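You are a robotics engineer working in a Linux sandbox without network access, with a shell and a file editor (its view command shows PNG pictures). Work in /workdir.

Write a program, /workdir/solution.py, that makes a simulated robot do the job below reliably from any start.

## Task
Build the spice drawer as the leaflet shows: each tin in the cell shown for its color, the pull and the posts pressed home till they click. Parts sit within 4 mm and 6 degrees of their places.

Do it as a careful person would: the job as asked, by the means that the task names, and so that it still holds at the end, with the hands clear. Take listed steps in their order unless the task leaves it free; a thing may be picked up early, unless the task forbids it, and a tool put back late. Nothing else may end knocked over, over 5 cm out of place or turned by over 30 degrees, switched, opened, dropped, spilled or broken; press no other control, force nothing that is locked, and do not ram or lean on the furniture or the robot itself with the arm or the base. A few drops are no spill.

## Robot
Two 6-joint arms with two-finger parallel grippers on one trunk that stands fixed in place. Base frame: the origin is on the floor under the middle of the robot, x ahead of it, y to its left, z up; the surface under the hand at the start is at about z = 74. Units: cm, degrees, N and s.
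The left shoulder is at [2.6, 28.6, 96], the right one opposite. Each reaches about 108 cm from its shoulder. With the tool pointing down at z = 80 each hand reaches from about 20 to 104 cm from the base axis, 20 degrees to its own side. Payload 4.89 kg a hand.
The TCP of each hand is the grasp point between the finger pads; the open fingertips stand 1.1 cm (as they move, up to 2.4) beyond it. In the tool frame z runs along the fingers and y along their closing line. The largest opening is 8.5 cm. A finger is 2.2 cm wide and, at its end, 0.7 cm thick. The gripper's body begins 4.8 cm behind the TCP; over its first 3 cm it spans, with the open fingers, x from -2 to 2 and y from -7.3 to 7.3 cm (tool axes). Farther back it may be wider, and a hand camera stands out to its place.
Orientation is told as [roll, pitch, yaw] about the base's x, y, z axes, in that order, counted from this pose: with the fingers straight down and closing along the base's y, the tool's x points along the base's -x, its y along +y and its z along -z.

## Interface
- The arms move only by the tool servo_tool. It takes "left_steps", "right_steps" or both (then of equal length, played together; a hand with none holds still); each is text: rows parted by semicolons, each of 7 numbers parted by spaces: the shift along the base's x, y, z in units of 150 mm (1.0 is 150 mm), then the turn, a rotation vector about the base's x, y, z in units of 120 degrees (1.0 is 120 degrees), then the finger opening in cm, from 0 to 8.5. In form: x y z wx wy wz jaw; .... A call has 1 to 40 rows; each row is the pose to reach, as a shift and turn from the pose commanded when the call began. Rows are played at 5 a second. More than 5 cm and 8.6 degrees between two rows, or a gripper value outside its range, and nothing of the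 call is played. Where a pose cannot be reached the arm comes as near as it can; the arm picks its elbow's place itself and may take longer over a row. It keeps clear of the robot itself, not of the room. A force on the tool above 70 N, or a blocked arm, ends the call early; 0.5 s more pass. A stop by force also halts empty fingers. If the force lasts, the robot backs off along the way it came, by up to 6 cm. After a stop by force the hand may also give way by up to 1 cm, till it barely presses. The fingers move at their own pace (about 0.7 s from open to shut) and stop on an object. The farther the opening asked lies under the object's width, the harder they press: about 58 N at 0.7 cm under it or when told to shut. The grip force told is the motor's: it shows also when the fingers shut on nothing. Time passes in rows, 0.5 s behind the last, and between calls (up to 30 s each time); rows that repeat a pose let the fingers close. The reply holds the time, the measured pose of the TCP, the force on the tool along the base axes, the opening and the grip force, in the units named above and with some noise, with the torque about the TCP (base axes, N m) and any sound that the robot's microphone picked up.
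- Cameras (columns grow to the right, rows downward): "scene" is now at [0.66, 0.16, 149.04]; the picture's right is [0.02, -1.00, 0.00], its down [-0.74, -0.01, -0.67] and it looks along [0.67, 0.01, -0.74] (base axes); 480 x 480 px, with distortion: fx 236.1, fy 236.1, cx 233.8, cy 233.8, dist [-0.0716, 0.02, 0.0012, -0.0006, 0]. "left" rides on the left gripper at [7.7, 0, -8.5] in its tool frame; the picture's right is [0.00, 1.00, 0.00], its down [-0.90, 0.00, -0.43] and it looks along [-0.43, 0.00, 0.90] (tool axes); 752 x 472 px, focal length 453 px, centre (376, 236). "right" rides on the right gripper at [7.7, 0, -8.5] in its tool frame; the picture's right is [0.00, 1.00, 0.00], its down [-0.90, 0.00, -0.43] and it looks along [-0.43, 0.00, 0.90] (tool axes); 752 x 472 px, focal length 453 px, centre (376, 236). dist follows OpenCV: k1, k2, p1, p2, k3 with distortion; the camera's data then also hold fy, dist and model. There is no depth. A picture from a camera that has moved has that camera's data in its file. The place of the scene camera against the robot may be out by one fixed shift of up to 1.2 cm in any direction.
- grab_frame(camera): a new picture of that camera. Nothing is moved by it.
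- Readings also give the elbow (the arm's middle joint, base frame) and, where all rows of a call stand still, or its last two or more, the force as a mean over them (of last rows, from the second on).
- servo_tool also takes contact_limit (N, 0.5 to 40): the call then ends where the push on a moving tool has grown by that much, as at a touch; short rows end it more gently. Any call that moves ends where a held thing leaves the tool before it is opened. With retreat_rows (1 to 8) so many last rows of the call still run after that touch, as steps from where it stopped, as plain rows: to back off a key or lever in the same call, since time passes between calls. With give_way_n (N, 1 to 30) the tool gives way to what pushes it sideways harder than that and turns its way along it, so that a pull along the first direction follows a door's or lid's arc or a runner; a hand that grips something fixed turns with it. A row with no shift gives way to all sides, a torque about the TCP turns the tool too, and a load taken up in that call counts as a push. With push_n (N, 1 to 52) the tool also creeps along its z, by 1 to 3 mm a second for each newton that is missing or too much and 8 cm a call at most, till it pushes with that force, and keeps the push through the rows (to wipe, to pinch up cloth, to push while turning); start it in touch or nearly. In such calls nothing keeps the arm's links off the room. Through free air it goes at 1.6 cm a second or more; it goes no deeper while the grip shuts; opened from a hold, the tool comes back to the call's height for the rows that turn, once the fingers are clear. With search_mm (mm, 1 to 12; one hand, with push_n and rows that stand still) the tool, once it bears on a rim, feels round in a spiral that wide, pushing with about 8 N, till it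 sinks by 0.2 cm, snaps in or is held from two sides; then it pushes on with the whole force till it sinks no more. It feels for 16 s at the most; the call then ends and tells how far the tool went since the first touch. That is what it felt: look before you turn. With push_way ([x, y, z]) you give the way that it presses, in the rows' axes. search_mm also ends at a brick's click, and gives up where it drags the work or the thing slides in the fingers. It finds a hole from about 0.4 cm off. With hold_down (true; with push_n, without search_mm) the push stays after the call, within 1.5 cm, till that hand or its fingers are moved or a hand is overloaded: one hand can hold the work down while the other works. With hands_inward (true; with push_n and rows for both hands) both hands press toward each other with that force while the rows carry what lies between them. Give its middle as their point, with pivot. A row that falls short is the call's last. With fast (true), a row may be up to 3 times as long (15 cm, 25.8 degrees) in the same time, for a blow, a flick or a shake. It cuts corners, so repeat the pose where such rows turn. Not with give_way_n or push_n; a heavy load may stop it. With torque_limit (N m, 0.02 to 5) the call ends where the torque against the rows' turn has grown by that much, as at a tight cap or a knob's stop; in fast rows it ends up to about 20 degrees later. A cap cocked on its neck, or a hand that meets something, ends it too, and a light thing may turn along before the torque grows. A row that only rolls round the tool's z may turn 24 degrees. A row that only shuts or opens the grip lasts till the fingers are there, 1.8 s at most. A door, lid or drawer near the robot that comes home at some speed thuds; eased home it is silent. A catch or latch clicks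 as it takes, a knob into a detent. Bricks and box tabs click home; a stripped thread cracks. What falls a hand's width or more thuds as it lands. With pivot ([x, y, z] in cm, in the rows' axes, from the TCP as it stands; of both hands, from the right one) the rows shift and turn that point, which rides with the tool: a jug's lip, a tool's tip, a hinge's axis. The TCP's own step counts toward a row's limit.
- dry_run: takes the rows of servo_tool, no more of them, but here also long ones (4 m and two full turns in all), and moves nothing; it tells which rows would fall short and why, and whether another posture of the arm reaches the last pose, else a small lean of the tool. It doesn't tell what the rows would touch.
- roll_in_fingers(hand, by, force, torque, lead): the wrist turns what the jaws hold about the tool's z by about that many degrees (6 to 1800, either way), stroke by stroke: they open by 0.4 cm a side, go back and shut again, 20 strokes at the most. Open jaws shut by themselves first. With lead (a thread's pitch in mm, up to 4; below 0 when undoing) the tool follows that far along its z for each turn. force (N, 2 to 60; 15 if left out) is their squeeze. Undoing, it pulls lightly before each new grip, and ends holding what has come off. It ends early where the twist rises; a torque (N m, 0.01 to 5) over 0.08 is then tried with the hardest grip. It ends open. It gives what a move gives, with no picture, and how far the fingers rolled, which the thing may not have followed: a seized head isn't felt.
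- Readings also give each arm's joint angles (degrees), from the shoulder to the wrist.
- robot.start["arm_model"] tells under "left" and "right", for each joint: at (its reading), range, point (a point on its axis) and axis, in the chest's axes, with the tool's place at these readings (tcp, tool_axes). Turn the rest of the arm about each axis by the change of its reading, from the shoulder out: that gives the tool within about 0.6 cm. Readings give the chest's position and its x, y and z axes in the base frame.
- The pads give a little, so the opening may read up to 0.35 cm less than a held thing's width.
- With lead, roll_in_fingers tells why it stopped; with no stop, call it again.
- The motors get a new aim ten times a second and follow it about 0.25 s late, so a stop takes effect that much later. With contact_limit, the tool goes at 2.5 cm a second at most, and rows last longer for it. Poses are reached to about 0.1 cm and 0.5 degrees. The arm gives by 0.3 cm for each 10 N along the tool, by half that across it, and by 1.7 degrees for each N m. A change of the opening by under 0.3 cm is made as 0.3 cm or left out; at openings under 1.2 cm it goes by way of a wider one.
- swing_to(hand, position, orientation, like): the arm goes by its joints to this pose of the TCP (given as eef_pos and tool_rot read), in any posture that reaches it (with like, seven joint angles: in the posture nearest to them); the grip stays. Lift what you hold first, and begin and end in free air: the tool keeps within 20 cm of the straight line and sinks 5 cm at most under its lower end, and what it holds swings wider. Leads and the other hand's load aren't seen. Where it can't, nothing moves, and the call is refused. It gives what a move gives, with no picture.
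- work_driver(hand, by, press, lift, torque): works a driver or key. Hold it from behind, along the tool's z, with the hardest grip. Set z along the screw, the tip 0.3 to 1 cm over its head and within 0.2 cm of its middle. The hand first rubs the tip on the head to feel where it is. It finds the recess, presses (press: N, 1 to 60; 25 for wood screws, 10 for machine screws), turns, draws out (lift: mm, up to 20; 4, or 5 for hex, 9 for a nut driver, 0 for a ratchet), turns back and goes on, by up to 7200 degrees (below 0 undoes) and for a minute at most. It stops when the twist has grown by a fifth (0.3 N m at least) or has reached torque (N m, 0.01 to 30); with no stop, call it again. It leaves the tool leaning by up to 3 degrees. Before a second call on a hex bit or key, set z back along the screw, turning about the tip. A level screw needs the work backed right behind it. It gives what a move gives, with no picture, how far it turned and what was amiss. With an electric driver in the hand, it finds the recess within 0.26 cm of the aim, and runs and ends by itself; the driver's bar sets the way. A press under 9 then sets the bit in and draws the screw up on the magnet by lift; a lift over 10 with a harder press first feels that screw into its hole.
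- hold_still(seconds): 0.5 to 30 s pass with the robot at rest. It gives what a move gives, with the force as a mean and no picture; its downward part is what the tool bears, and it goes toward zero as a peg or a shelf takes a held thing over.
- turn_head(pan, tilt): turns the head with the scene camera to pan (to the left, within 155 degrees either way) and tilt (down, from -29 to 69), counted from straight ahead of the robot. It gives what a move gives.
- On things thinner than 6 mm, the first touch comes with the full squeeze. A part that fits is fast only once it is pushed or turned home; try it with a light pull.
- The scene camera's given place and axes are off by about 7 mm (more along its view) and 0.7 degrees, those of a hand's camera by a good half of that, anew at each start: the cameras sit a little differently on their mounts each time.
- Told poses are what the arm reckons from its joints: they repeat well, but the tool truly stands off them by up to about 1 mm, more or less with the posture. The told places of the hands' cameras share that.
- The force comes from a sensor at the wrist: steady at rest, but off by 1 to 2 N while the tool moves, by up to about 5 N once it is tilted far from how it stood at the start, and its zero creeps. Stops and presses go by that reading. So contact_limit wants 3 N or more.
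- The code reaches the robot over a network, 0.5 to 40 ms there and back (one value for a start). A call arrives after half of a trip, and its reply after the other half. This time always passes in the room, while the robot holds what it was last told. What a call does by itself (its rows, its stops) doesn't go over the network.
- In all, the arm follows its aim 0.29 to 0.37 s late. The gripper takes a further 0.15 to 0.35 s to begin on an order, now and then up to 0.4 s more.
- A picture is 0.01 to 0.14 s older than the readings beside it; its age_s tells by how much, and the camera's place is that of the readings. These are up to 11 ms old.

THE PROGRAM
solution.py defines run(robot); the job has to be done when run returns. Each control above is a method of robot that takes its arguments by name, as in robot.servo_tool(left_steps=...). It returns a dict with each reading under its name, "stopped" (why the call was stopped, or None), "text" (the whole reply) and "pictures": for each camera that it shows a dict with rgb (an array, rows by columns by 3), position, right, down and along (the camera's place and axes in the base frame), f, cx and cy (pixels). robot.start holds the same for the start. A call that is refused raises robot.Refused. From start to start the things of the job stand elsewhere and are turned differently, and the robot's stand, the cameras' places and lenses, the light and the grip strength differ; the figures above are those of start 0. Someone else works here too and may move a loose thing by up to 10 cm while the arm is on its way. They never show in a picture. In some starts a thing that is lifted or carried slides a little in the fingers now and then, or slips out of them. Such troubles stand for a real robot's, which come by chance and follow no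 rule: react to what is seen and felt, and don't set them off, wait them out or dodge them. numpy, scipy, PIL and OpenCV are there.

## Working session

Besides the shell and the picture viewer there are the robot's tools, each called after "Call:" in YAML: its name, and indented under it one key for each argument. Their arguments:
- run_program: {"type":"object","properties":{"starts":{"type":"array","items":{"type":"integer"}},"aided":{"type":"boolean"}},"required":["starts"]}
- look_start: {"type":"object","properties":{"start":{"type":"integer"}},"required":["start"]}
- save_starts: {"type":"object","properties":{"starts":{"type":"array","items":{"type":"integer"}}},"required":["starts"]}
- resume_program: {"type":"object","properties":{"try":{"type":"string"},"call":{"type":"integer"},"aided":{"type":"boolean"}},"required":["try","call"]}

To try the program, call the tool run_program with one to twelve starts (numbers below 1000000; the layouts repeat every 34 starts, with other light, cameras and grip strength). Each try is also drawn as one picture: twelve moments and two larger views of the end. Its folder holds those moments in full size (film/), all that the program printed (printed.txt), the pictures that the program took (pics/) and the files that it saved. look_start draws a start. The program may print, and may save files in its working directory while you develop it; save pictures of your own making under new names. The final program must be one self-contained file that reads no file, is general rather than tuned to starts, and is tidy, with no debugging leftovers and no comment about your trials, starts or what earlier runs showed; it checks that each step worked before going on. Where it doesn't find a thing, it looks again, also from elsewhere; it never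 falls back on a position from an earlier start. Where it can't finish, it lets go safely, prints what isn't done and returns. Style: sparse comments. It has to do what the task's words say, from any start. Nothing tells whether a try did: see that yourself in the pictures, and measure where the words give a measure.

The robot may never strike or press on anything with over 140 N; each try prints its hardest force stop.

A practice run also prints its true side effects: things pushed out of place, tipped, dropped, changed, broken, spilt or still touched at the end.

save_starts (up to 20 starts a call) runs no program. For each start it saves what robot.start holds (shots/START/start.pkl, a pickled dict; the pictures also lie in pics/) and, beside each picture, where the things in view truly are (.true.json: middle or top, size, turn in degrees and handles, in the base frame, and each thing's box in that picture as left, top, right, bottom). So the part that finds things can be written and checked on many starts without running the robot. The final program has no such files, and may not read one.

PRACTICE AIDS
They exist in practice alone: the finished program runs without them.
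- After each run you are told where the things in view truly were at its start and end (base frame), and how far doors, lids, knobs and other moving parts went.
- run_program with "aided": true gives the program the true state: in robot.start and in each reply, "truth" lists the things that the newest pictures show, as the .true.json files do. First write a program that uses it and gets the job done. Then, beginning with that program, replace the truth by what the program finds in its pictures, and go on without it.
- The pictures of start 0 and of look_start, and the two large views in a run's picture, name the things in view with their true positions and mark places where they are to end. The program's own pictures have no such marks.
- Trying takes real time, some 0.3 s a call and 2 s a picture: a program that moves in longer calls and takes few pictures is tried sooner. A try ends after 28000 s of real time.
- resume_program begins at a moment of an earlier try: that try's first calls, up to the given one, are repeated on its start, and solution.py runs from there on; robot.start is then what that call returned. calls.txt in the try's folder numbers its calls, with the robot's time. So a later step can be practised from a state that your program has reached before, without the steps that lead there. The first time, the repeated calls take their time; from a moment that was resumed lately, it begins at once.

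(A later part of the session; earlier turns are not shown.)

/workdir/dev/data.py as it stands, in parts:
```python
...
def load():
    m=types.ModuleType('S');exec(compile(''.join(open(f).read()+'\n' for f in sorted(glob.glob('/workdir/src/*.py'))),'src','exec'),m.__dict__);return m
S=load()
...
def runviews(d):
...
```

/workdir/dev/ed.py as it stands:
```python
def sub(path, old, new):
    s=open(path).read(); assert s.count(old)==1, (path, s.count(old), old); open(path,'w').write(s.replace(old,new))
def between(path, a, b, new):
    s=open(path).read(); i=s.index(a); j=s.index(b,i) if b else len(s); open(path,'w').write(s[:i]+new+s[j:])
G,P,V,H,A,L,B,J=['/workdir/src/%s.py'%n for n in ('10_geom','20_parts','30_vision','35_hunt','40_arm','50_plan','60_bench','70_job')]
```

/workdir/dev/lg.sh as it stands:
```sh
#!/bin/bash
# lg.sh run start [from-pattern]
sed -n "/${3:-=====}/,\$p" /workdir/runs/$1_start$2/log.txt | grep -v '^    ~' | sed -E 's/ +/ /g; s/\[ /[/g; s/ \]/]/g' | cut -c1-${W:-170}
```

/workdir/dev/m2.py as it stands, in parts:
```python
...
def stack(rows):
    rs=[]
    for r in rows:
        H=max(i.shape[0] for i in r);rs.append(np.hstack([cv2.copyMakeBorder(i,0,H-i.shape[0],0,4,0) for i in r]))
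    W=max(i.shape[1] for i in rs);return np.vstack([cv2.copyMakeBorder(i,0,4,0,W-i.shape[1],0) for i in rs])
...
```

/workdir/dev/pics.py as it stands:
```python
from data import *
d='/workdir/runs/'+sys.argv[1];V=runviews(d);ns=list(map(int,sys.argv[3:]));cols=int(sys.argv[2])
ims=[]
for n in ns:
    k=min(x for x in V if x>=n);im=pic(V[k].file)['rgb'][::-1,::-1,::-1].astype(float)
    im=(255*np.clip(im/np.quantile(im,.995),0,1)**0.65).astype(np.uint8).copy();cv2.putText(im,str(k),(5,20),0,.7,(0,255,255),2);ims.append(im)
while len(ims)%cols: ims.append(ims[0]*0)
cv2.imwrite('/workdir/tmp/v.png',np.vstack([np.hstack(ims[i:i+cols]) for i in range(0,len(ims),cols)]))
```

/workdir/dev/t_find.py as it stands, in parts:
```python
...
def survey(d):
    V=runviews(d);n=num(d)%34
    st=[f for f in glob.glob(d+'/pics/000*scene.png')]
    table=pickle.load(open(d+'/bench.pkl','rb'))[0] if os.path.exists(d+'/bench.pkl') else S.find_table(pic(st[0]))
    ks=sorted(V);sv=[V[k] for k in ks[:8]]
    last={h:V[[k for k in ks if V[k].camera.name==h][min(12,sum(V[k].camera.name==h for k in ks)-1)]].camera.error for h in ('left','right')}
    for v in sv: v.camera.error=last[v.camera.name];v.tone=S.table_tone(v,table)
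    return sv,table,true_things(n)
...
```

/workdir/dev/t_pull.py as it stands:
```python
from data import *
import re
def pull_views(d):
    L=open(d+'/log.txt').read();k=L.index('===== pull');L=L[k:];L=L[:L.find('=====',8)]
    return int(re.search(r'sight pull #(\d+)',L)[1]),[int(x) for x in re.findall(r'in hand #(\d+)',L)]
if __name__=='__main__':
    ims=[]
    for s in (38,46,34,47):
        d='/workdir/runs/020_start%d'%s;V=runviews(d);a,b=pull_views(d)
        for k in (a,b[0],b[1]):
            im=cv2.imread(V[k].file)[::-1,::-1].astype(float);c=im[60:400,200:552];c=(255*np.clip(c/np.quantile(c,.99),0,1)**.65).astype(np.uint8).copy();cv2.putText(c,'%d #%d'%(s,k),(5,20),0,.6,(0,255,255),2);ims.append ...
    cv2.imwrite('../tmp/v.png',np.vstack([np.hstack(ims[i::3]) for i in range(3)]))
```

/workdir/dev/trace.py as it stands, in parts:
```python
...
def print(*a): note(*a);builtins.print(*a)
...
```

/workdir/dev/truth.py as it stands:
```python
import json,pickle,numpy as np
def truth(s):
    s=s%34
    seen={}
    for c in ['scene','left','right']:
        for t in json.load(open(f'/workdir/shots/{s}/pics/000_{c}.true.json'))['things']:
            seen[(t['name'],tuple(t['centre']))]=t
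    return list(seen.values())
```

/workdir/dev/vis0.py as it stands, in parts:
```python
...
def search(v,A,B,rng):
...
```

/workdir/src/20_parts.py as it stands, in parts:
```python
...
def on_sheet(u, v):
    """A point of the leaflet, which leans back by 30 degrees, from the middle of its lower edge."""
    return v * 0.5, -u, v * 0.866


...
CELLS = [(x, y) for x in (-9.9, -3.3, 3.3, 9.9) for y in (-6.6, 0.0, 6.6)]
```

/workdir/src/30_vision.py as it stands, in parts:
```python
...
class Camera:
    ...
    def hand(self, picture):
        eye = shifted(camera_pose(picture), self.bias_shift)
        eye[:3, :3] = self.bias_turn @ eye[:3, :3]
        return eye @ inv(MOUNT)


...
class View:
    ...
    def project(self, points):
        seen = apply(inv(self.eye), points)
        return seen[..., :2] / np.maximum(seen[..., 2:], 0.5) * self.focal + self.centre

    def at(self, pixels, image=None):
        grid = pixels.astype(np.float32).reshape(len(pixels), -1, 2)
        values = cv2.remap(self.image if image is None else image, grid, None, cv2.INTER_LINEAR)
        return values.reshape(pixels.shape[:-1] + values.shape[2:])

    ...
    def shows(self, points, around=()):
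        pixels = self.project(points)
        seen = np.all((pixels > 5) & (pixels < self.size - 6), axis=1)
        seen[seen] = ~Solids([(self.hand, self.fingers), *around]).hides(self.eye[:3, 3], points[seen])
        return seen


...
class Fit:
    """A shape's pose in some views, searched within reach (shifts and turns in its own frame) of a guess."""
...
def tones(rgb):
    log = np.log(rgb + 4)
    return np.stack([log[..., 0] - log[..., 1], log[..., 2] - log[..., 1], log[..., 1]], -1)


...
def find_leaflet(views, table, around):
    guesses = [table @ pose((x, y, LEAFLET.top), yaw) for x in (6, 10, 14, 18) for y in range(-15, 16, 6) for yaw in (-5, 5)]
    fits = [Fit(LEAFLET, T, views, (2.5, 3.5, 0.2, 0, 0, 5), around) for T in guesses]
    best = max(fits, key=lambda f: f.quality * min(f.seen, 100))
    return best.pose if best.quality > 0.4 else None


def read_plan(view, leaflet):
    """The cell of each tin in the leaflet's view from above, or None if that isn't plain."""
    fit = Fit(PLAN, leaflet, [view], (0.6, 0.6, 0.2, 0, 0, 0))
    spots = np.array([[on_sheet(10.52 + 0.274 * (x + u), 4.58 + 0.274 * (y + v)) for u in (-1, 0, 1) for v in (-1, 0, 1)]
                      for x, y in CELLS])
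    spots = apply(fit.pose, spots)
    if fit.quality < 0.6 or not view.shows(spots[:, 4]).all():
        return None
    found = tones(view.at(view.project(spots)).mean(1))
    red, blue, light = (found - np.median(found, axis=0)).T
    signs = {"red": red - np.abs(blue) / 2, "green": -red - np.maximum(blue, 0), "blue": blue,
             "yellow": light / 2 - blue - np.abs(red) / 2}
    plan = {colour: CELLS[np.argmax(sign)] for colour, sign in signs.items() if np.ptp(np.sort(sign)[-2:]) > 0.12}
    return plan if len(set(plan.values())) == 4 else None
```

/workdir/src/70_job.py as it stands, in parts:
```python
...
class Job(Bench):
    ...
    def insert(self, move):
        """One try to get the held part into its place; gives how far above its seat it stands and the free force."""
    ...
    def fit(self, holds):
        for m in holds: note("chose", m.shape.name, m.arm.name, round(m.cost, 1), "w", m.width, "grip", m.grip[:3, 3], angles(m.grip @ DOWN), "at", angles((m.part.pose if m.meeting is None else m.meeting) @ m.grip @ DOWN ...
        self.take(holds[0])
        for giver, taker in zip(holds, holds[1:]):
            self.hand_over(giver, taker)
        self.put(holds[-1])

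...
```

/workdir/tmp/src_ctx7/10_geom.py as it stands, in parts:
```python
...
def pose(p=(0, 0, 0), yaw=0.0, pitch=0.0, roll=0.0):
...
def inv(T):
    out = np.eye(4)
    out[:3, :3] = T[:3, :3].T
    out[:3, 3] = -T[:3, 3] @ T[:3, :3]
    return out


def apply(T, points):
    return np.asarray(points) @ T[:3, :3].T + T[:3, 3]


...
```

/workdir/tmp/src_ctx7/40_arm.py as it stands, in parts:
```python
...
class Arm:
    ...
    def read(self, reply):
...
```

```bash
cd /workdir; for s in 46 41 52 53 54 56 58 59 61 62 64 66; do echo "== $s"; grep -E "TROUBLE|SLID|^\{|^draw|^hunt|^found|pressed home|left the tool|pull leg" runs/021_start$s/log.txt | sed -E 's/ +/ /g' | cut -c1-170; done; grep -E "^    ~" runs/021_start59/log.txt | tail -12 | cut -c1-100
```

```text
== 46
{'red': (-9.9, 0.0), 'green': (-3.3, 6.6), 'blue': (9.9, 0.0), 'yellow': (3.3, -6.6)} leaflet [10.45 -6.92 0.43 -0. -0. -8.33]
pull leg -0.99
TROUBLE the pull is held back to front
TROUBLE the fingers missed the pull
pull leg 1.29
pull leg 0.8
== 41
{'red': (-9.9, 0.0), 'green': (-3.3, 6.6), 'blue': (9.9, 0.0), 'yellow': (3.3, -6.6)} leaflet [ 9.37 3.81 0.54 -0. 0. 3.09]
pull leg 0.05
pull leg 0.02
== 52
{'red': (-9.9, 0.0), 'green': (-3.3, 6.6), 'blue': (9.9, 0.0), 'yellow': (3.3, -6.6)} leaflet [10.25 -1.16 0.5 0. 0. -4.06]
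pull leg 1.08
pull leg 0.66
== 53
{'red': (-9.9, 0.0), 'green': (-3.3, 6.6), 'blue': (9.9, 0.0), 'yellow': (3.3, -6.6)} leaflet [ 8.07 1.45 0.52 -0. 0. 2.27]
 pressed home -0.02 0
 ~202 t: 360.5 r [ 87.07 -35.69 88.06] [-96.1 6.2 0.1] e [28.72 49.91] F [ 0. 0. -0.3] M [-0.01 -0.02 -0.03] w 0.0 stopped in row 5 (right hand): the held thing left the 
TROUBLE the pull slipped out of the fingers
hunt pull ['#223', '#225', '#227'] q 0.75 off 9.7 [ 96.26 -38.72 74.91] [-0.01 0.02 1. ]
found pull [ 96.26 -38.72 74.92] [82.48 0. 0. ]
pull leg 1.04
pull leg 0.5
== 54
{'red': (-9.9, 0.0), 'green': (-3.3, 6.6), 'blue': (9.9, 0.0), 'yellow': (3.3, -6.6)} leaflet [10.03 0.81 0.46 -0. 0. 3.97]
 ~144 t: 283.2 l [67.74 37.02 83.32] [25.6 0.2 -0.1] e [0.04 0. ] F [-0.2 -0.9 0.5] M [ 0.12 -0.01 0.01] w 0.0 stopped in row 5 (left hand): the held thing left the tool;
TROUBLE the short divider slipped out of the fingers
hunt short divider ['#167', '#169', '#171'] q 0.60 off 0.5 [72.23 39.19 77.28] [ 0. -0.01 1. ]
found short divider [72.23 39.19 77.3 ] [-154.48 -0. -0. ]
 SLID
pull leg 0.55
pull leg 0.48
 SLID
 ~492 t: 851.2 r [ 86. -38.3 90.51] [ 5.4 -0. -0.3] e [34.92 85.71] F [ 1.3 -0.3 -0.1] M [0.05 0.19 0. ] w 0.0 stopped in row 5 (right hand): the held thing left the tool
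TROUBLE the rail slipped out of the fingers
hunt rail ['#515', '#517', '#519'] q 0.66 off 5.3 [ 91.63 -43.04 76.07] [-0. -0.04 1. ]
found rail [ 91.63 -43.04 76.1 ] [-3.72 0. -0. ]
== 56
{'red': (-9.9, 0.0), 'green': (-3.3, 6.6), 'blue': (9.9, 0.0), 'yellow': (3.3, -6.6)} leaflet [ 6.8 0.12 0.47 -0. 0. -0.17]
pull leg 1.2
pull leg 0.87
draw rail right 3.5999999999999996 inf 2.3 [93.9 30. 0. ] 0
== 58
{'red': (-9.9, 0.0), 'green': (-3.3, 6.6), 'blue': (9.9, 0.0), 'yellow': (3.3, -6.6)} leaflet [11.27 -3.86 0.44 -0. 0. -3.58]
pull leg 1.22
pull leg 0.84
== 59
== 61
{'red': (-9.9, 0.0), 'green': (-3.3, 6.6), 'blue': (9.9, 0.0), 'yellow': (3.3, -6.6)} leaflet [ 9.24 3.25 0.51 -0. 0. -5.57]
pull leg 0.67
pull leg 0.67
== 62
{'red': (-9.9, 0.0), 'green': (-3.3, 6.6), 'blue': (9.9, 0.0), 'yellow': (3.3, -6.6)} leaflet [10. 7.82 0.3 -0. 0. -3.28]
pull leg 1.23
TROUBLE the box is not where it was
pull leg 1.12
pull leg 0.39
== 64
{'red': (-9.9, 0.0), 'green': (-3.3, 6.6), 'blue': (9.9, 0.0), 'yellow': (3.3, -6.6)} leaflet [ 12.77 -11.42 0.57 0. 0. 1.64]
pull leg 0.42
pull leg 0.62
TROUBLE the fingers missed the blue tin
 pressed home 0.06 1
== 66
{'red': (-9.9, 0.0), 'green': (-3.3, 6.6), 'blue': (9.9, 0.0), 'yellow': (-9.9, 6.6)} leaflet [ 8.41 -2.75 0.49 0. -0. -4.14]
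pull leg 0.17
pull leg 0.49
TROUBLE the fingers missed the green tin
TROUBLE no arm can bring the post to its place
TROUBLE no arm can bring the post to its place
TROUBLE no arm can bring the post to its place
TROUBLE no arm can bring the post to its place
TROUBLE no arm can bring the post to its place
TROUBLE no arm can bring the post to its place
TROUBLE no arm can bring the post to its place
TROUBLE no arm can bring the post to its place
TROUBLE no arm can bring the post to its place
    ~27 t: 45.5 l [ 39.99  42.04 105.98] [ 0.2  0.1 -0.2] e [0.05 0.3 ] F [-0.2 -0.1 -0.1] M [ 0.03 
    ~28 t: 48.5 r [70.17  4.37 99.42] [-72.9  20.2   0.1] e [0.07 0.32] F [-1.3 -0.5 -0.8] M [ 0.11 
    ~30 t: 51.2 r [ 66.86   6.   103.38] [-3.3  9.8 -0.2] e [0.12 0.3 ] F [ 0.3 -0.1  0.2] M [ 0.02 
    ~32 t: 54.5 r [69.71  7.53 95.49] [91.7 20.1  0.4] e [0.09 0.47] F [1.1 0.4 0.3] M [-0.05  0.15 
    ~34 t: 56.7 r [68.63  6.61 99.4 ] [147.2  19.9   0. ] e [0.1  0.38] F [ 0.6 -0.1 -0.5] M [-0.02 
    ~36 t: 82.0 r [86.7  -0.98 99.52] [ -0.2 -24.9   0.2] e [0.1 0.3] F [ 0.7  0.5 -0.8] M [-0.1   0
    ~38 t: 92.3 r [89.77  5.43 95.72] [  0.2 -25.   -0.2] e [0.07 0.18] F [ 0.9  0.4 -1.2] M [-0.08 
    ~40 t: 106.7 r [89.91  1.35 95.71] [  0.2 -25.   -0.2] e [0.05 0.18] F [0.6 0.1 0. ] M [-0.06  0
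    ~42 t: 120.6 r [85.19  6.96 99.52] [  0.  -25.1   0.4] e [0.07 0.38] F [ 0.6  0.1 -0.7] M [-0.05
    ~44 t: 136.4 r [85.32 -0.68 99.37] [  0.2 -25.2  -0.3] e [0.14 0.34] F [ 0.6  0.6 -0.3] M [-0.12
    ~46 t: 156.3 r [ 40.02 -41.94 106.05] [ 0.   0.1 -0.1] e [0.08 0.14] F [0.  0.3 0.2] M [-0.04  0
    ~47 t: 157.4 l [ 40.01  41.99 105.97] [ 0.1  0.1 -0.1] e [0.03 0.17] F [-0.3 -0.2  0.4] M [ 0.04
```

```bash
cd /workdir/dev && python3 pics.py 021_start59 2 37 39 41 43 && cp ../tmp/v.png ../tmp/v1.png && grep -B4 "^{" ../runs/021_start66/log.txt | cut -c1-90; python3 pics.py 021_start66 2 37 38; cat t_leaf.py | head -30
```

```text
rail [ 75.11 -36.12  76.6 ] 178.3
pull [95.62 29.71 75.85] 58.0
    ~36 t: 81.8 r [86.84 -1.14 99.5 ] [ -0.3 -25.1   0.1] e [0.07 0.38] F [ 1.6  1.2 -1.4]
    ~38 t: 93.1 r [84.71 -7.52 95.66] [  0.2 -24.7   0. ] e [0.06 0.32] F [ 1.6  0.7 -1.3]
{'red': (-9.9, 0.0), 'green': (-3.3, 6.6), 'blue': (9.9, 0.0), 'yellow': (-9.9, 6.6)} leaf
from data import *
from vis0 import grid
def sheet(u,v,tilt=30): return (v*np.sin(np.radians(tilt)),-u,v*np.cos(np.radians(tilt)))
def mk(W,H,tilt): return S.Shape('leaflet',0,[S.block((9,9.1),(0,.1),(0,.1))],S.loop([sheet(u,v,tilt) for u,v in((-W/2,0),(W/2,0),(W/2,H),(-W/2,H))]),'white')
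ims=[]
for n in (31,2,25):
    V,cams,table=calviews(f'/workdir/runs/010_start{n}');vs=[v for v in V if v.tag!='box' and v.camera.name=='right']
    best=max((S.Fit(mk(41.3,29.7,30),table@S.pose((14,y,.9),w),vs,(3,3.5,.3,0,0,4)) for y in range(-12,13,6) for w in(-6,0,6)),key=lambda f:f.quality)
    print(n,S.untwist(S.inv(table)@best.pose),best.quality)
    r=[]
    for W in np.arange(40.8,42.5,.15):
        f=S.Fit(mk(W,29.7,30),best.pose,vs,(.6,.6,.6,0,1.5,1));r.append((f.quality,W,f.pose))
    q,W,T=max(r,key=lambda a:a[0]);print(q,W,S.untwist(S.inv(table)@T))
    v=[v for v in V if v.tag=='leaflet'][0]
    res=0.03;ur=(-22,22);vr=(-1,13)
    a=np.arange(ur[0],ur[1],res)+res/2;b=np.arange(vr[1],vr[0],-res)-res/2
    P=np.stack(np.broadcast_arrays(*sheet(a[None],b[:,None])),-1)
    ims.append(grid(v.at(v.project(S.apply(T,P))).astype(np.uint8),ur,vr,res,1))
cv2.imwrite('/workdir/tmp/v.png',np.vstack(ims[:2]))
```

View /workdir/tmp/v1.png

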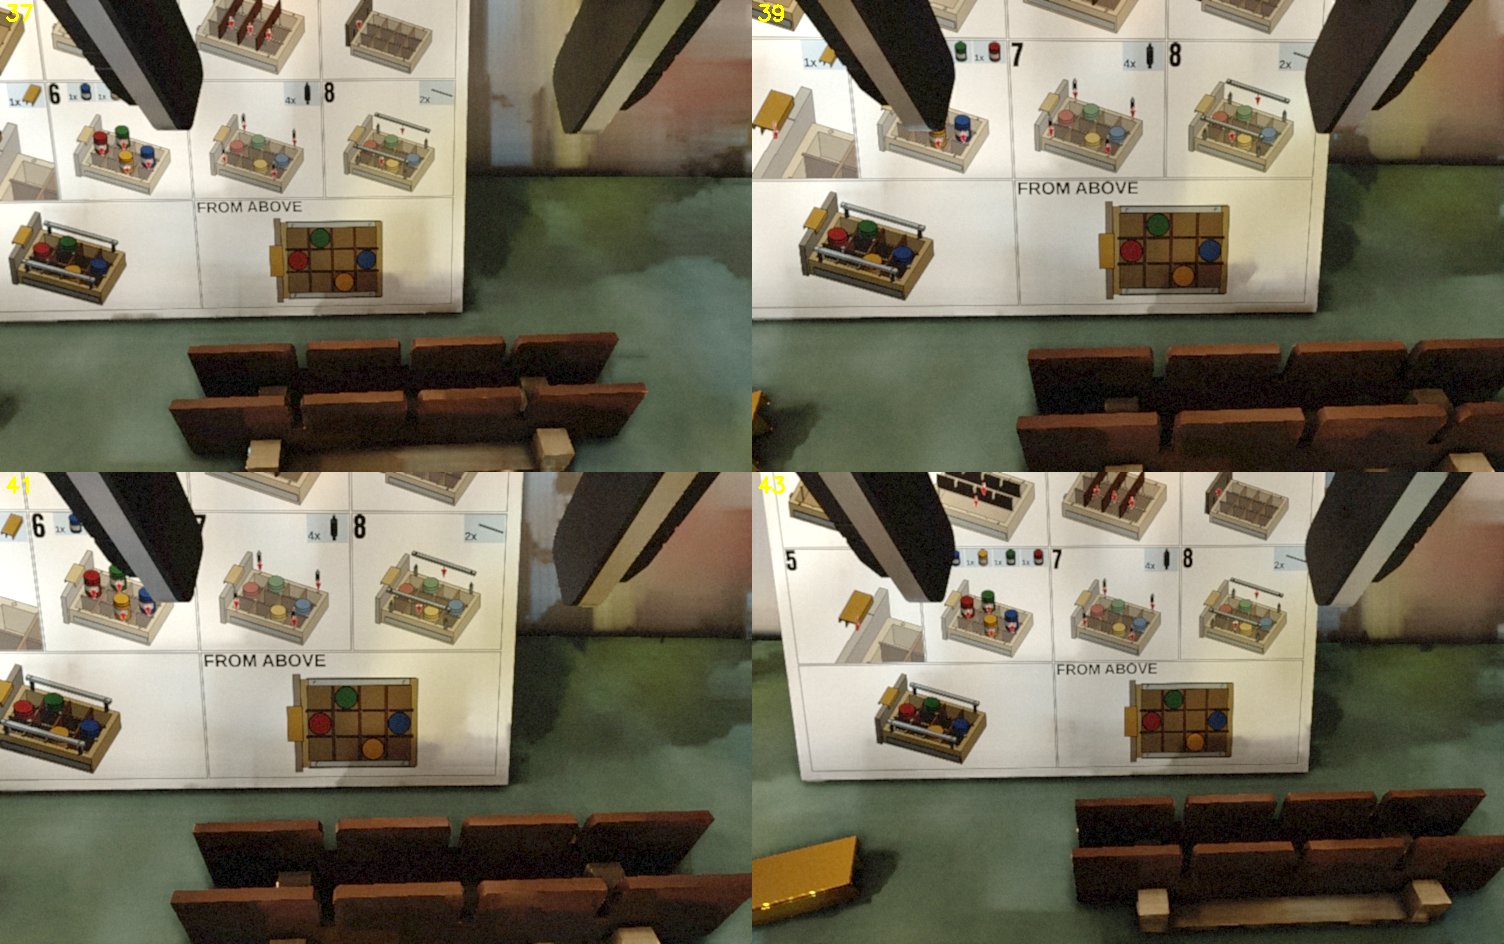

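```bash
cd /workdir/dev && cat > t_leaf2.py <<'EOF'
from data import *
import re
out=[]
for d in sorted(glob.glob('/workdir/runs/02[01]_*')+glob.glob('/workdir/runs/01[78]_*')):
    L=open(d+'/log.txt').read();V=runviews(d)
    a=L.index('table q');b=re.search(r'\n\{|Stopped',L[a:]);b=a+b.start() if b else len(L)
    ns=[int(x)+1 for x in re.findall(r'~(\d+)',L[a:b])];ks=[k for k in ns if k in V]
    m=re.search(r'table q.*?\[(.*?)\] (\S+)',L);table=S.pose((*np.array(m[1].split(),float),74),float(m[2]))
    sv=[V[k] for k in sorted(V)[:8]];sv=[v for v in sv if abs(S.apply(S.inv(table),v.hand[:3,3])[1])<25]
    if os.path.exists(d+'/bench.pkl'): leaf=pickle.load(open(d+'/bench.pkl','rb'))[1]
    else: leaf=S.find_leaflet(sv+[V[k] for k in ks],table,[])
    if leaf is None: print(d,'no leaflet');continue
    for k in ks:
        v=V[k];f=S.Fit(S.PLAN,leaf,[v],(.6,.6,.2,0,0,0));res=.04
        u=np.arange(5,15,res)+res/2;w=np.arange(8.6,.6,-res)-res/2
        P=np.stack(np.broadcast_arrays(*S.on_sheet(u[None],w[:,None])),-1)
        out.append((d[-11:],k,f.quality,v.at(v.project(S.apply(f.pose,P)))))
pickle.dump(out,open('../tmp/plans.pkl','wb'));print(len(out),np.round([o[2] for o in out],2))
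ims=[]
for n,k,q,im in out[-24:]:
    im=(255*np.clip(im/np.quantile(im,.99),0,1)**.7).astype(np.uint8)[...,::-1].copy();cv2.putText(im,n[-2:]+' %.2f'%q,(60,14),0,.5,(255,0,0),1);ims.append(im)
cv2.imwrite('../tmp/v.png',np.vstack([np.hstack(ims[i:i+6]) for i in range(0,24,6)]))
EOF
python3 t_leaf2.py
```

```text
Traceback (most recent call last):
  File "/workdir/dev/t_leaf2.py", line 6, in <module>
    a=L.index('table q');b=re.search(r'\n\{|Stopped',L[a:]);b=a+b.start() if b else len(L)
ValueError: substring not found
```

View /workdir/tmp/v.png

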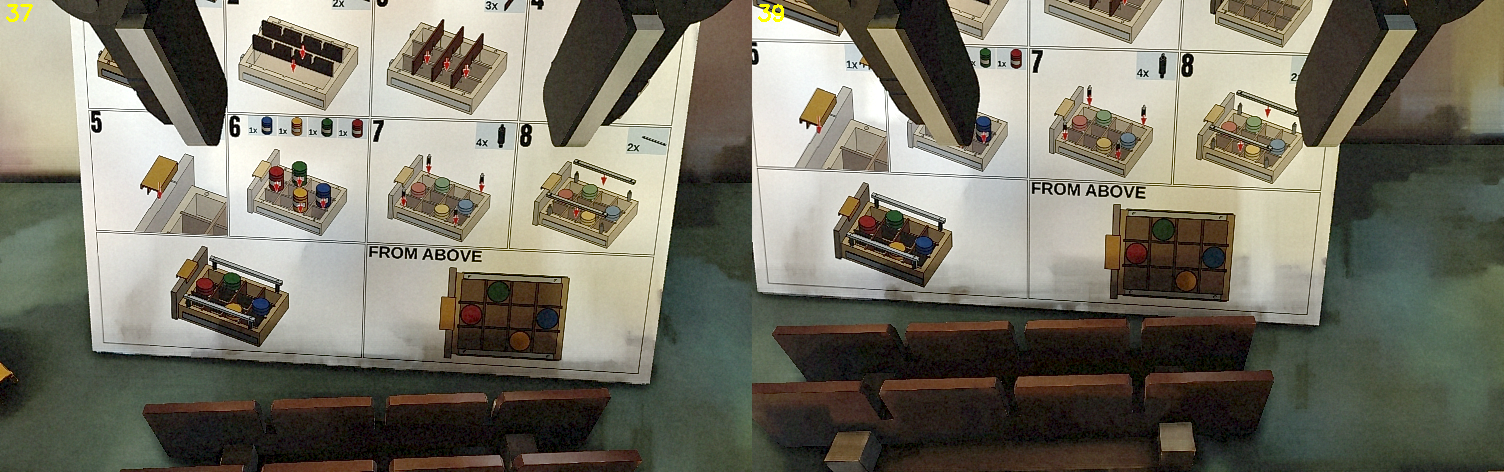

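```bash
cd /workdir/dev && sed -i "s/^    a=L.index('table q');/    if 'table q' not in L: continue\n    a=L.index('table q');/" t_leaf2.py && python3 t_leaf2.py
```

```text
46 [0.93 0.85 0.9  0.89 0.91 0.9  0.92 0.9  0.9  0.92 0.89 0.92 0.92 0.91 0.89 0.91 0.91 0.91 0.91 0.82 0.92 0.91 0.91 0.91 0.92 0.92 0.9  0.91 0.92 0.93 0.92 0.9  0.92 0.92 0.88 0.91 0.92 0.92 0.9
 0.91 0.9  0.91 0.9  0.92 0.91 0.91]
```

View /workdir/tmp/v.png

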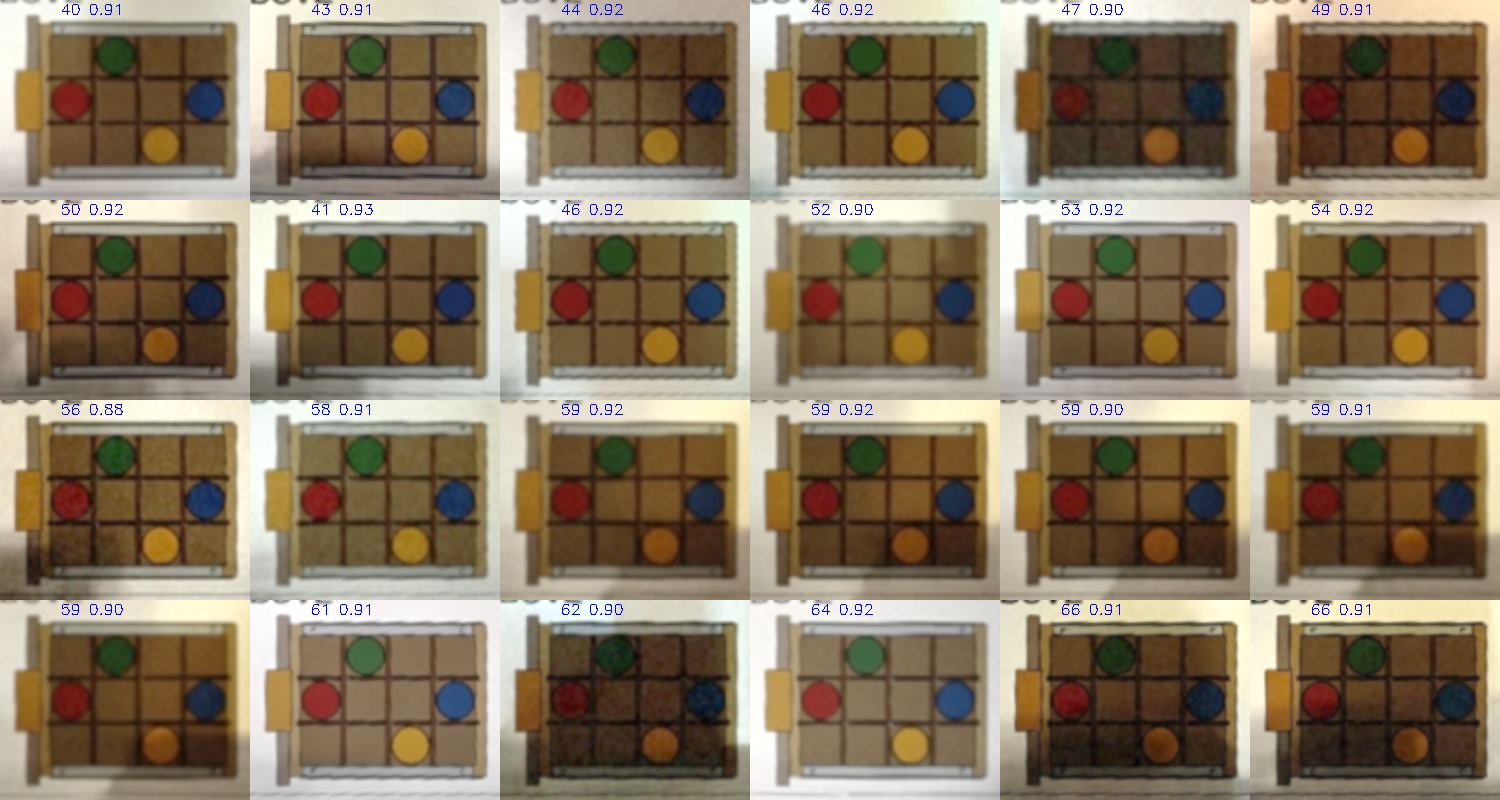

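```bash
cd /workdir/dev && cat > t_leaf3.py <<'EOF'
from data import *
P=pickle.load(open('../tmp/plans.pkl','rb'));true={'red':(-9.9,0),'green':(-3.3,6.6),'blue':(9.9,0),'yellow':(3.3,-6.6)}
def at(im,x,y):
    u=(10.52+.274*x-5)/.04-.5;v=(8.6-(4.58+.274*y))/.04-.5
    return cv2.remap(im,u.astype(np.float32),v.astype(np.float32),cv2.INTER_LINEAR)
C=np.array(S.CELLS)
for r,mix in ((2.3,1),(2.45,1),(2.6,1),(2.45,.7)):
  res=[]
  for n,k,q,im in P:
    mid=np.array([(u,v) for u in(-1.3,0,1.3) for v in (-1.3,0,1.3)]);cor=np.array([(u,v) for u in(-r,r) for v in(-r,r)])
    a,b=(S.tones(at(im,C[:,:1]+s[:,0],C[:,1:]+s[:,1]).mean(1)) for s in (mid,cor))
    f=a-mix*b;red,blue,light=(f-np.median(f,axis=0)).T
    signs={"red": red - np.abs(blue) / 2, "green": -red - np.maximum(blue, 0), "blue": blue, "yellow": light+red/2 - blue/2}
    res.append([s[S.CELLS.index(true[c])]-np.delete(s,S.CELLS.index(true[c])).max() for c,s in signs.items()]+[*(f-np.median(f,axis=0))[S.CELLS.index(true['yellow'])]])
  res=np.array(res);print(r,mix,res.min(0),np.median(res,0),np.sort(res[:,3])[:6])
im=np.mean([p[3]/p[3].mean() for p in P],0);im=(255*np.clip(im/np.quantile(im,.99),0,1)**.7).astype(np.uint8)[...,::-1].copy();im=cv2.resize(im,None,fx=3,fy=3,interpolation=cv2.INTER_CUBIC)
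for x,y in C:
    for u,v in [(0,0),*cor]: cv2.circle(im,(int(3*(10.52+.274*(x+u)-5)/.04),int(3*(8.6-(4.58+.274*(y+v)))/.04)),2,(255,255,255),-1)
cv2.imwrite('../tmp/v.png',im)
EOF
python3 t_leaf3.py
```

```text
2.3 1 [ 0.384  0.405  0.27   0.176  0.009 -1.017  0.001] [ 0.936  0.845  0.651  0.884  0.101 -0.804  0.485] [0.176 0.616 0.701 0.701 0.739 0.77 ]
2.45 1 [ 0.422  0.477  0.273  0.411  0.045 -1.045  0.2  ] [ 0.95   0.867  0.688  0.861  0.12  -0.842  0.446] [0.411 0.514 0.631 0.669 0.676 0.758]
2.6 1 [ 0.38   0.487  0.27   0.452  0.067 -1.059  0.195] [ 0.931  0.859  0.707  0.83   0.123 -0.861  0.449] [0.452 0.58  0.611 0.622 0.662 0.67 ]
2.45 0.7 [ 0.423  0.52   0.289  0.319  0.038 -1.011  0.159] [ 0.955  0.877  0.697  0.827  0.12  -0.837  0.403] [0.319 0.36  0.401 0.507 0.509 0.535]
```

View /workdir/tmp/v.png

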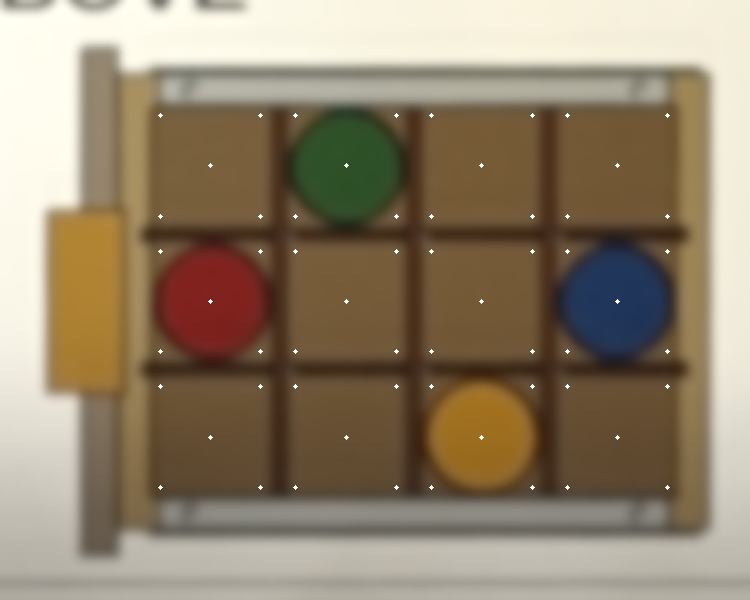

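```bash
cd /workdir && cat > tmp/e8.py <<'EOF'
import sys; sys.path.insert(0,'/workdir/dev')
from ed import *
between(V,'''    spots = np.array([[on_sheet(10.52''','''    plan = {colour''','''    offsets = list(itertools.product((-1.3, 0, 1.3), repeat=2)) + list(itertools.product((-2.55, 2.55), repeat=2))
    spots = apply(fit.pose, [[on_sheet(10.52 + 0.274 * (x + u), 4.58 + 0.274 * (y + v)) for u, v in offsets] for x, y in CELLS])
    if fit.quality < 0.6 or not view.shows(spots[:, 4]).all():
        return None
    # Each cell's middle is compared with its own corners, since the light on the sheet is uneven.
    colours = view.at(view.project(spots))
    found = tones(colours[:, :9].mean(1)) - tones(colours[:, 9:].mean(1))
    red, blue, light = (found - np.median(found, axis=0)).T
    signs = {"red": red - np.abs(blue) / 2, "green": -red - np.maximum(blue, 0), "blue": blue, "yellow": light + (red - blue) / 2}
''')
sub(V,'[-2:]) > 0.12}','[-2:]) > 0.15}')
EOF
python3 tmp/e8.py; for s in 46 64 66; do echo == $s; grep -B9 -A2 "fingers missed" runs/021_start$s/log.txt | sed -E 's/ +/ /g' | cut -c1-190; grep -A75 "fingers missed" runs/021_start$s/log.txt | grep -v '^    ~' | sed -n 2,6p | sed -E 's/ +/ /g' | cut -c1-190; done
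```

```text
== 46
box again q 0.79 [ 0.05 -0.06 -0. -0. 0. -0.15]
again pull [-0.05 -0.04 -0. -0. 0. 0.46]
===== pull
chose pull left 1.6 w 3.8 grip [0. 0. 1.] [ 0. -0. 0.] at [-54.67 0. -0. ] 5.8 0
 ~229 t: 429.9 l [93.08 45.36 88.87] [-54.5 0.2 -0.1] e [0.07 0.28] F [-0.1 -0.6 0.6] M [0.08 0.01 0. ] w 8.46 
sight pull #230 q 0.81 n 52 [ 0.07 0.01 -0.45]
 ~231 t: 432.4 l [93.07 45.39 79.56] [-54.9 -0.1 0.2] e [0.07 0.31] F [ 0.2 -0.9 0.6] M [0.13 0.05 0.01] w 5.81 
 ~232 t: 434.5 l [93.08 45.39 76.92] [-55.4 -0.1 0.2] e [0.08 0.36] F [-0.6 -0.8 1. ] M [ 0.11 -0.08 0. ] w 5.81 {'contact_limit': 5} 
 ~233 t: 436.6 l [93.1 45.39 76.88] [-55.4 0.1 0. ] e [0.04 0.28] F [-0.1 -0.8 0.4] M [ 0.1 -0.02 0.01] w 0.0 
TROUBLE the fingers missed the pull
 ~234 t: 438.9 l [93.11 45.39 76.88] [-55.4 0.1 0. ] e [0.01 0. ] F [-0.4 -0.7 0.2] M [ 0.09 -0.07 0. ] w 4.49 
 ~235 t: 440.2 l [93.08 45.35 79.05] [-55.4 0.1 0. ] e [0.09 0. ] F [-0.1 -0.7 -0.1] M [ 0.1 0.01 -0.01] w 4.49 
box again q 0.81 [ 0.07 -0.08 -0. -0. 0. -0.13]
again pull [-6.69 -0.54 0. -0. -0. -0.85]
===== pull
chose pull left 1.4 w 3.8 grip [0. 0. 1.] [ 0. -0. 0.] at [-55.97 0. -0. ] 5.8 0
sight pull #256 q 0.78 n 52 [ 0.1 0.09 -0.06]
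== 64
seated #210 q 0.78 n 52 [-0.01 -0.02 0.08 0. 0.21 0.02]
===== blue tin
chose blue tin right 2.0 w 5.6 grip [-0.12 -0.12 0.04] [-135. 10. 0.] at [-134. 10. 0.] 7.8 0
 ~211 t: 366.1 l [ 40.02 41.96 105.92] [ 0. -0.1 0. ] e [0.09 0.1 ] F [-0.5 -0.7 -0.9] M [ 0.12 -0.07 -0.01] w 8.52 
 ~212 t: 370.4 r [ 93.92 -31.9 93.82] [-133.9 10.3 0. ] e [0.06 0.32] F [ 0.5 -0.2 0. ] M [0. 0.04 0. ] w 8.52 
sight blue tin #213 q 0.67 n 43 [-0. -0.03 0. ]
 ~214 t: 372.5 r [ 93.95 -31.92 85.24] [-133.9 9.9 0.3] e [0.06 0.32] F [ 0.3 -0.1 0.2] M [-0.02 0.02 0. ] w 7.8 
 ~215 t: 374.8 r [ 93.91 -31.85 81.79] [-134. 9.9 -0.3] e [0.06 0.32] F [0.7 0. 0. ] M [-0.01 0.1 0.01] w 7.8 {'contact_limit': 5} 
 ~216 t: 377.2 r [ 93.91 -31.85 81.8 ] [-134. 9.9 -0.3] e [0.01 0. ] F [0.7 0. 0.2] M [-0.02 0.09 0.01] w 0.0 
TROUBLE the fingers missed the blue tin
 ~217 t: 379.5 r [ 93.91 -31.85 81.8 ] [-134. 9.9 -0.3] e [0. 0.] F [ 0.5 -0.4 0.2] M [0.03 0.06 0.02] w 6.36 
 ~218 t: 380.8 r [ 93.89 -31.82 84.69] [-134. 9.9 -0.3] e [0.05 0. ] F [ 0.7 -0.4 -0.6] M [0.05 0.08 0. ] w 6.36 
box again q 0.78 [-0.01 0.05 0. 0. -0. 0.01]
again blue tin [-2.24 8.3 -0. -0. 0. -1.02]
===== blue tin
chose blue tin right 1.6 w 5.6 grip [0. 0. 0.06] [15. -0. 0.] at [14.98 0. 0. ] 7.8 0
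sight blue tin #239 q 0.61 n 62 [-0.01 -0.05 0. ]
== 66
seated #265 q 0.74 n 62 [-0.06 0.04 -0.1 -0. 0.36 -0. ]
===== green tin
chose green tin right 0.7 w 5.6 grip [0. 0. 0.06] [-60. -0. 0.] at [-60. -0. 0.] 7.8 0
 ~266 t: 462.8 l [ 40.05 41.92 106.01] [ 0. -0.3 -0.1] e [0.09 0.32] F [ 0.5 -0.5 0. ] M [ 0.05 0.08 -0.02] w 8.53 
 ~267 t: 465.4 r [ 71.84 -23.59 93.85] [-59.8 -0. -0.6] e [0.04 0.63] F [-0.2 0.3 -1. ] M [-0.06 -0.04 0.01] w 8.53 
sight green tin #268 q 0.57 n 62 [-0.01 -0.03 0. ]
 ~269 t: 467.5 r [ 71.89 -23.68 85.3 ] [-60.2 -0.2 0.3] e [0.07 0.41] F [-0.2 0.1 -0.3] M [ 0. -0.05 0. ] w 7.85 
 ~270 t: 469.8 r [ 71.89 -23.68 81.88] [-60.2 0.1 -0.1] e [0.06 0.24] F [ 0.3 0.1 -0.2] M [-0.01 0.03 0.01] w 7.85 {'contact_limit': 5} 
 ~271 t: 472.2 r [ 71.89 -23.65 81.87] [-60. 0.1 -0.2] e [0.03 0.22] F [ 0. 0.9 -1.1] M [-0.14 -0.01 0.02] w 0.0 
TROUBLE the fingers missed the green tin
 ~272 t: 474.4 r [ 71.89 -23.65 81.87] [-60. 0.1 -0.2] e [0. 0.] F [-0.1 0.8 -1.2] M [-0.11 -0.02 0.02] w 6.37 
 ~273 t: 475.7 r [ 71.88 -23.65 84.8 ] [-60. 0.1 -0.1] e [0.04 0.1 ] F [ 0.7 0.8 -1.3] M [-0.12 0.07 -0.01] w 6.37 
box again q 0.76 [ 0.01 -0.05 -0. -0. 0. 0.05]
again green tin [2.19 8.15 0. 0. 0. 0.1 ]
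===== green tin
chose green tin right 0.7 w 5.6 grip [0. 0. 0.06] [75. -0. 0.] at [75.1 -0. 0. ] 7.8 0
sight green tin #294 q 0.58 n 62 [-0.02 -0.08 0. ]
```

```bash
cd /workdir && W=150 dev/lg.sh 021 62 "===== pull" | head -16; echo; W=150 dev/lg.sh 021 54 | grep -B4 -A14 SLID | grep -v "depth"; W=150 dev/lg.sh 021 64 | grep -B16 "pressed home"; W=150 dev/lg.sh 021 53 | grep -B4 "pressed home"
```

```text
===== pull
chose pull left 1.2 w 3.8 grip [0. 0. 1.] [180. -0. 0.] at [-97.39 -0. 0.] 5.8 0
sight pull #182 q 0.75 n 51 [0.01 -0.02 -0.08]
in hand #188 q 0.63 n 42 [-0.02 0.06 -0.13] loose 0.75 [-0.02 -0.04 -0.98]
pull leg 1.23
box q 0.33 n 46 [0.02 -0. -0.01 -0.05] [0.01 0.03 0.03 0.08]
TROUBLE the box is not where it was
box again q 0.59 [-0.14 0.09 0. 0. -0. 0.09]
again pull [0.03 0.04 0. 0. -0. -0.18]
===== pull
chose pull left 1.2 w 3.8 grip [0. 0. 1.] [180. -0. 0.] at [-97.64 0. -0.] 5.8 0
sight pull #214 q 0.77 n 51 [-0.04 -0.01 0.04]
in hand #220 q 0.78 n 42 [0.03 0.07 0.01] loose 0.82 [0.01 -0.11 -0.]
pull leg 1.12
box q 0.50 n 52 [-0.03 -0. -0.02 0.1] [0.01 0.02 0.02 0.05]
in hand #223 q 0.58 n 42 [-0.01 0.07 0.17] loose 0.70 [0.02 -0.09 -0.42]

===== pull
chose pull left 2.8 w 3.8 grip [0. 0. 1.] [0. -0. 0.] at [-22.5 0. -0.] 5.8 0
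sight pull #221 q 0.80 n 51 [-0.04 -0.03 0.05]
in hand #227 q 0.30 n 50 [-0.03 -0.14 -0.13] loose 0.79 [0.07 -0.59 1.34]
 SLID
pull leg 0.55
box q 0.57 n 71 [0.06 0.08 -0.01 -0.18] [0.01 0.01 0.01 0.05]
in hand #230 q 0.72 n 47 [-0. 0. 0.11] loose 0.72 [-0. -0. -0.01]
pull leg 0.48
base q 0.86 n 19 [-0.05 -0.21 0. 0.1] [0.01 0.01 0.02 0.06]
 sweep 0 0.3
 left 0.17
--
===== post
chose post right 1.2 w 1.4 grip [-0.1 0.17 -0.91] [120. 8. 0.] at [-142.07 8. 0.] 2.8 0
sight post #377 q 0.59 n 47 [-0.03 -0.04 0.]
in hand #383 q 0.13 n 27 [-0. -0.03 0.] loose 0.48 [0.12 -0.56 0.3]
 SLID
box q 0.88 n 106 [-0.02 -0.04 -0.03 -0.01] [0.01 0.01 0.02 0.03]
in hand #386 q 0.48 n 29 [0. -0. 0.] loose 0.48 [0.01 -0.01 -0.03]
base q 0.85 n 76 [-0.02 0.01 -0.03 -0.01] [0.01 0.01 0.01 0.04]
 left -0.06
 press -0.02 [-1.3 -0.6 10.8] 0
 press -0.03 [-3.4 -1.2 19.9] 0
 press -0.22 [-8.5 -2.6 28.] 1
seated #405 q 0.72 n 41 [-0.04 0.02 -0.13 -0. 0.08 0.]
 depth -0.39 at [0. 0.03] F [0. 0. 0.] M [0. 0. 0.]
 depth -0.07 at [-0. -0.01] F [0.7 0.09 -0.1] M [-0.01 0.1 -0.01]
 depth 0.12 at [-0.01 -0.01] F [0.3 0.3 -0.4] M [-0.03 0.06 -0.01]
 depth 0.35 at [-0.03 0.01] F [0.3 0.4 0.3] M [-0.06 0.05 0.]
 depth 0.52 at [-0. 0.01] F [-0.09 0.5 -0.1] M [-0.08 0. 0.01]
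 depth 0.73 at [-0.01 0.] F [-0.29 0.5 -0.5] M [-0.09 -0.03 -0.01]
 left 0.11
 press -0.01 [-2.4 -0.4 12.8] 0
 press 0.01 [-4.7 -1.3 20.5] 0
 press -0.13 [-4.5 -1.7 25.9] 0
 press -0.61 [-4.2 -2.6 26.2] 0
seated #449 q 0.70 n 40 [0.14 0.09 -0.2 -0. 0.12 0.]
 press -0.02 [0.6 -0.7 7.8] 0
 press -0.05 [0.2 -0.1 16.1] 0
 press -0.08 [0.4 -0.2 22.5] 0
 press -0.18 [-6.3 -2.4 29.7] 1
 pressed home 0.06 1
 left 0.69
seated #64 q 0.71 n 96 [0.06 0.01 -0.03 -0. 0.6 -0.14]
 press 0.0 [-2.1 0.5 10.9] 0
 press 0.0 [-3.6 0.7 16.2] 0
 pressed home -0.02 0
```

```bash
cd /workdir/dev && python3 - <<'EOF'
from t_pull import *
ims=[]
for d,ks in (('021_start62',(188,223)),('021_start41',None)):
    d='/workdir/runs/'+d;V=runviews(d);ks=ks or pull_views(d)[1][:2]
    for k in ks:
        im=cv2.imread(V[k].file)[::-1,::-1].astype(float);ims.append((255*np.clip(im/np.quantile(im,.995),0,1)**.65).astype(np.uint8))
cv2.imwrite('../tmp/v.png',np.vstack([np.hstack(ims[:2]),np.hstack(ims[2:])]))
EOF
```

```text
(no output)
```

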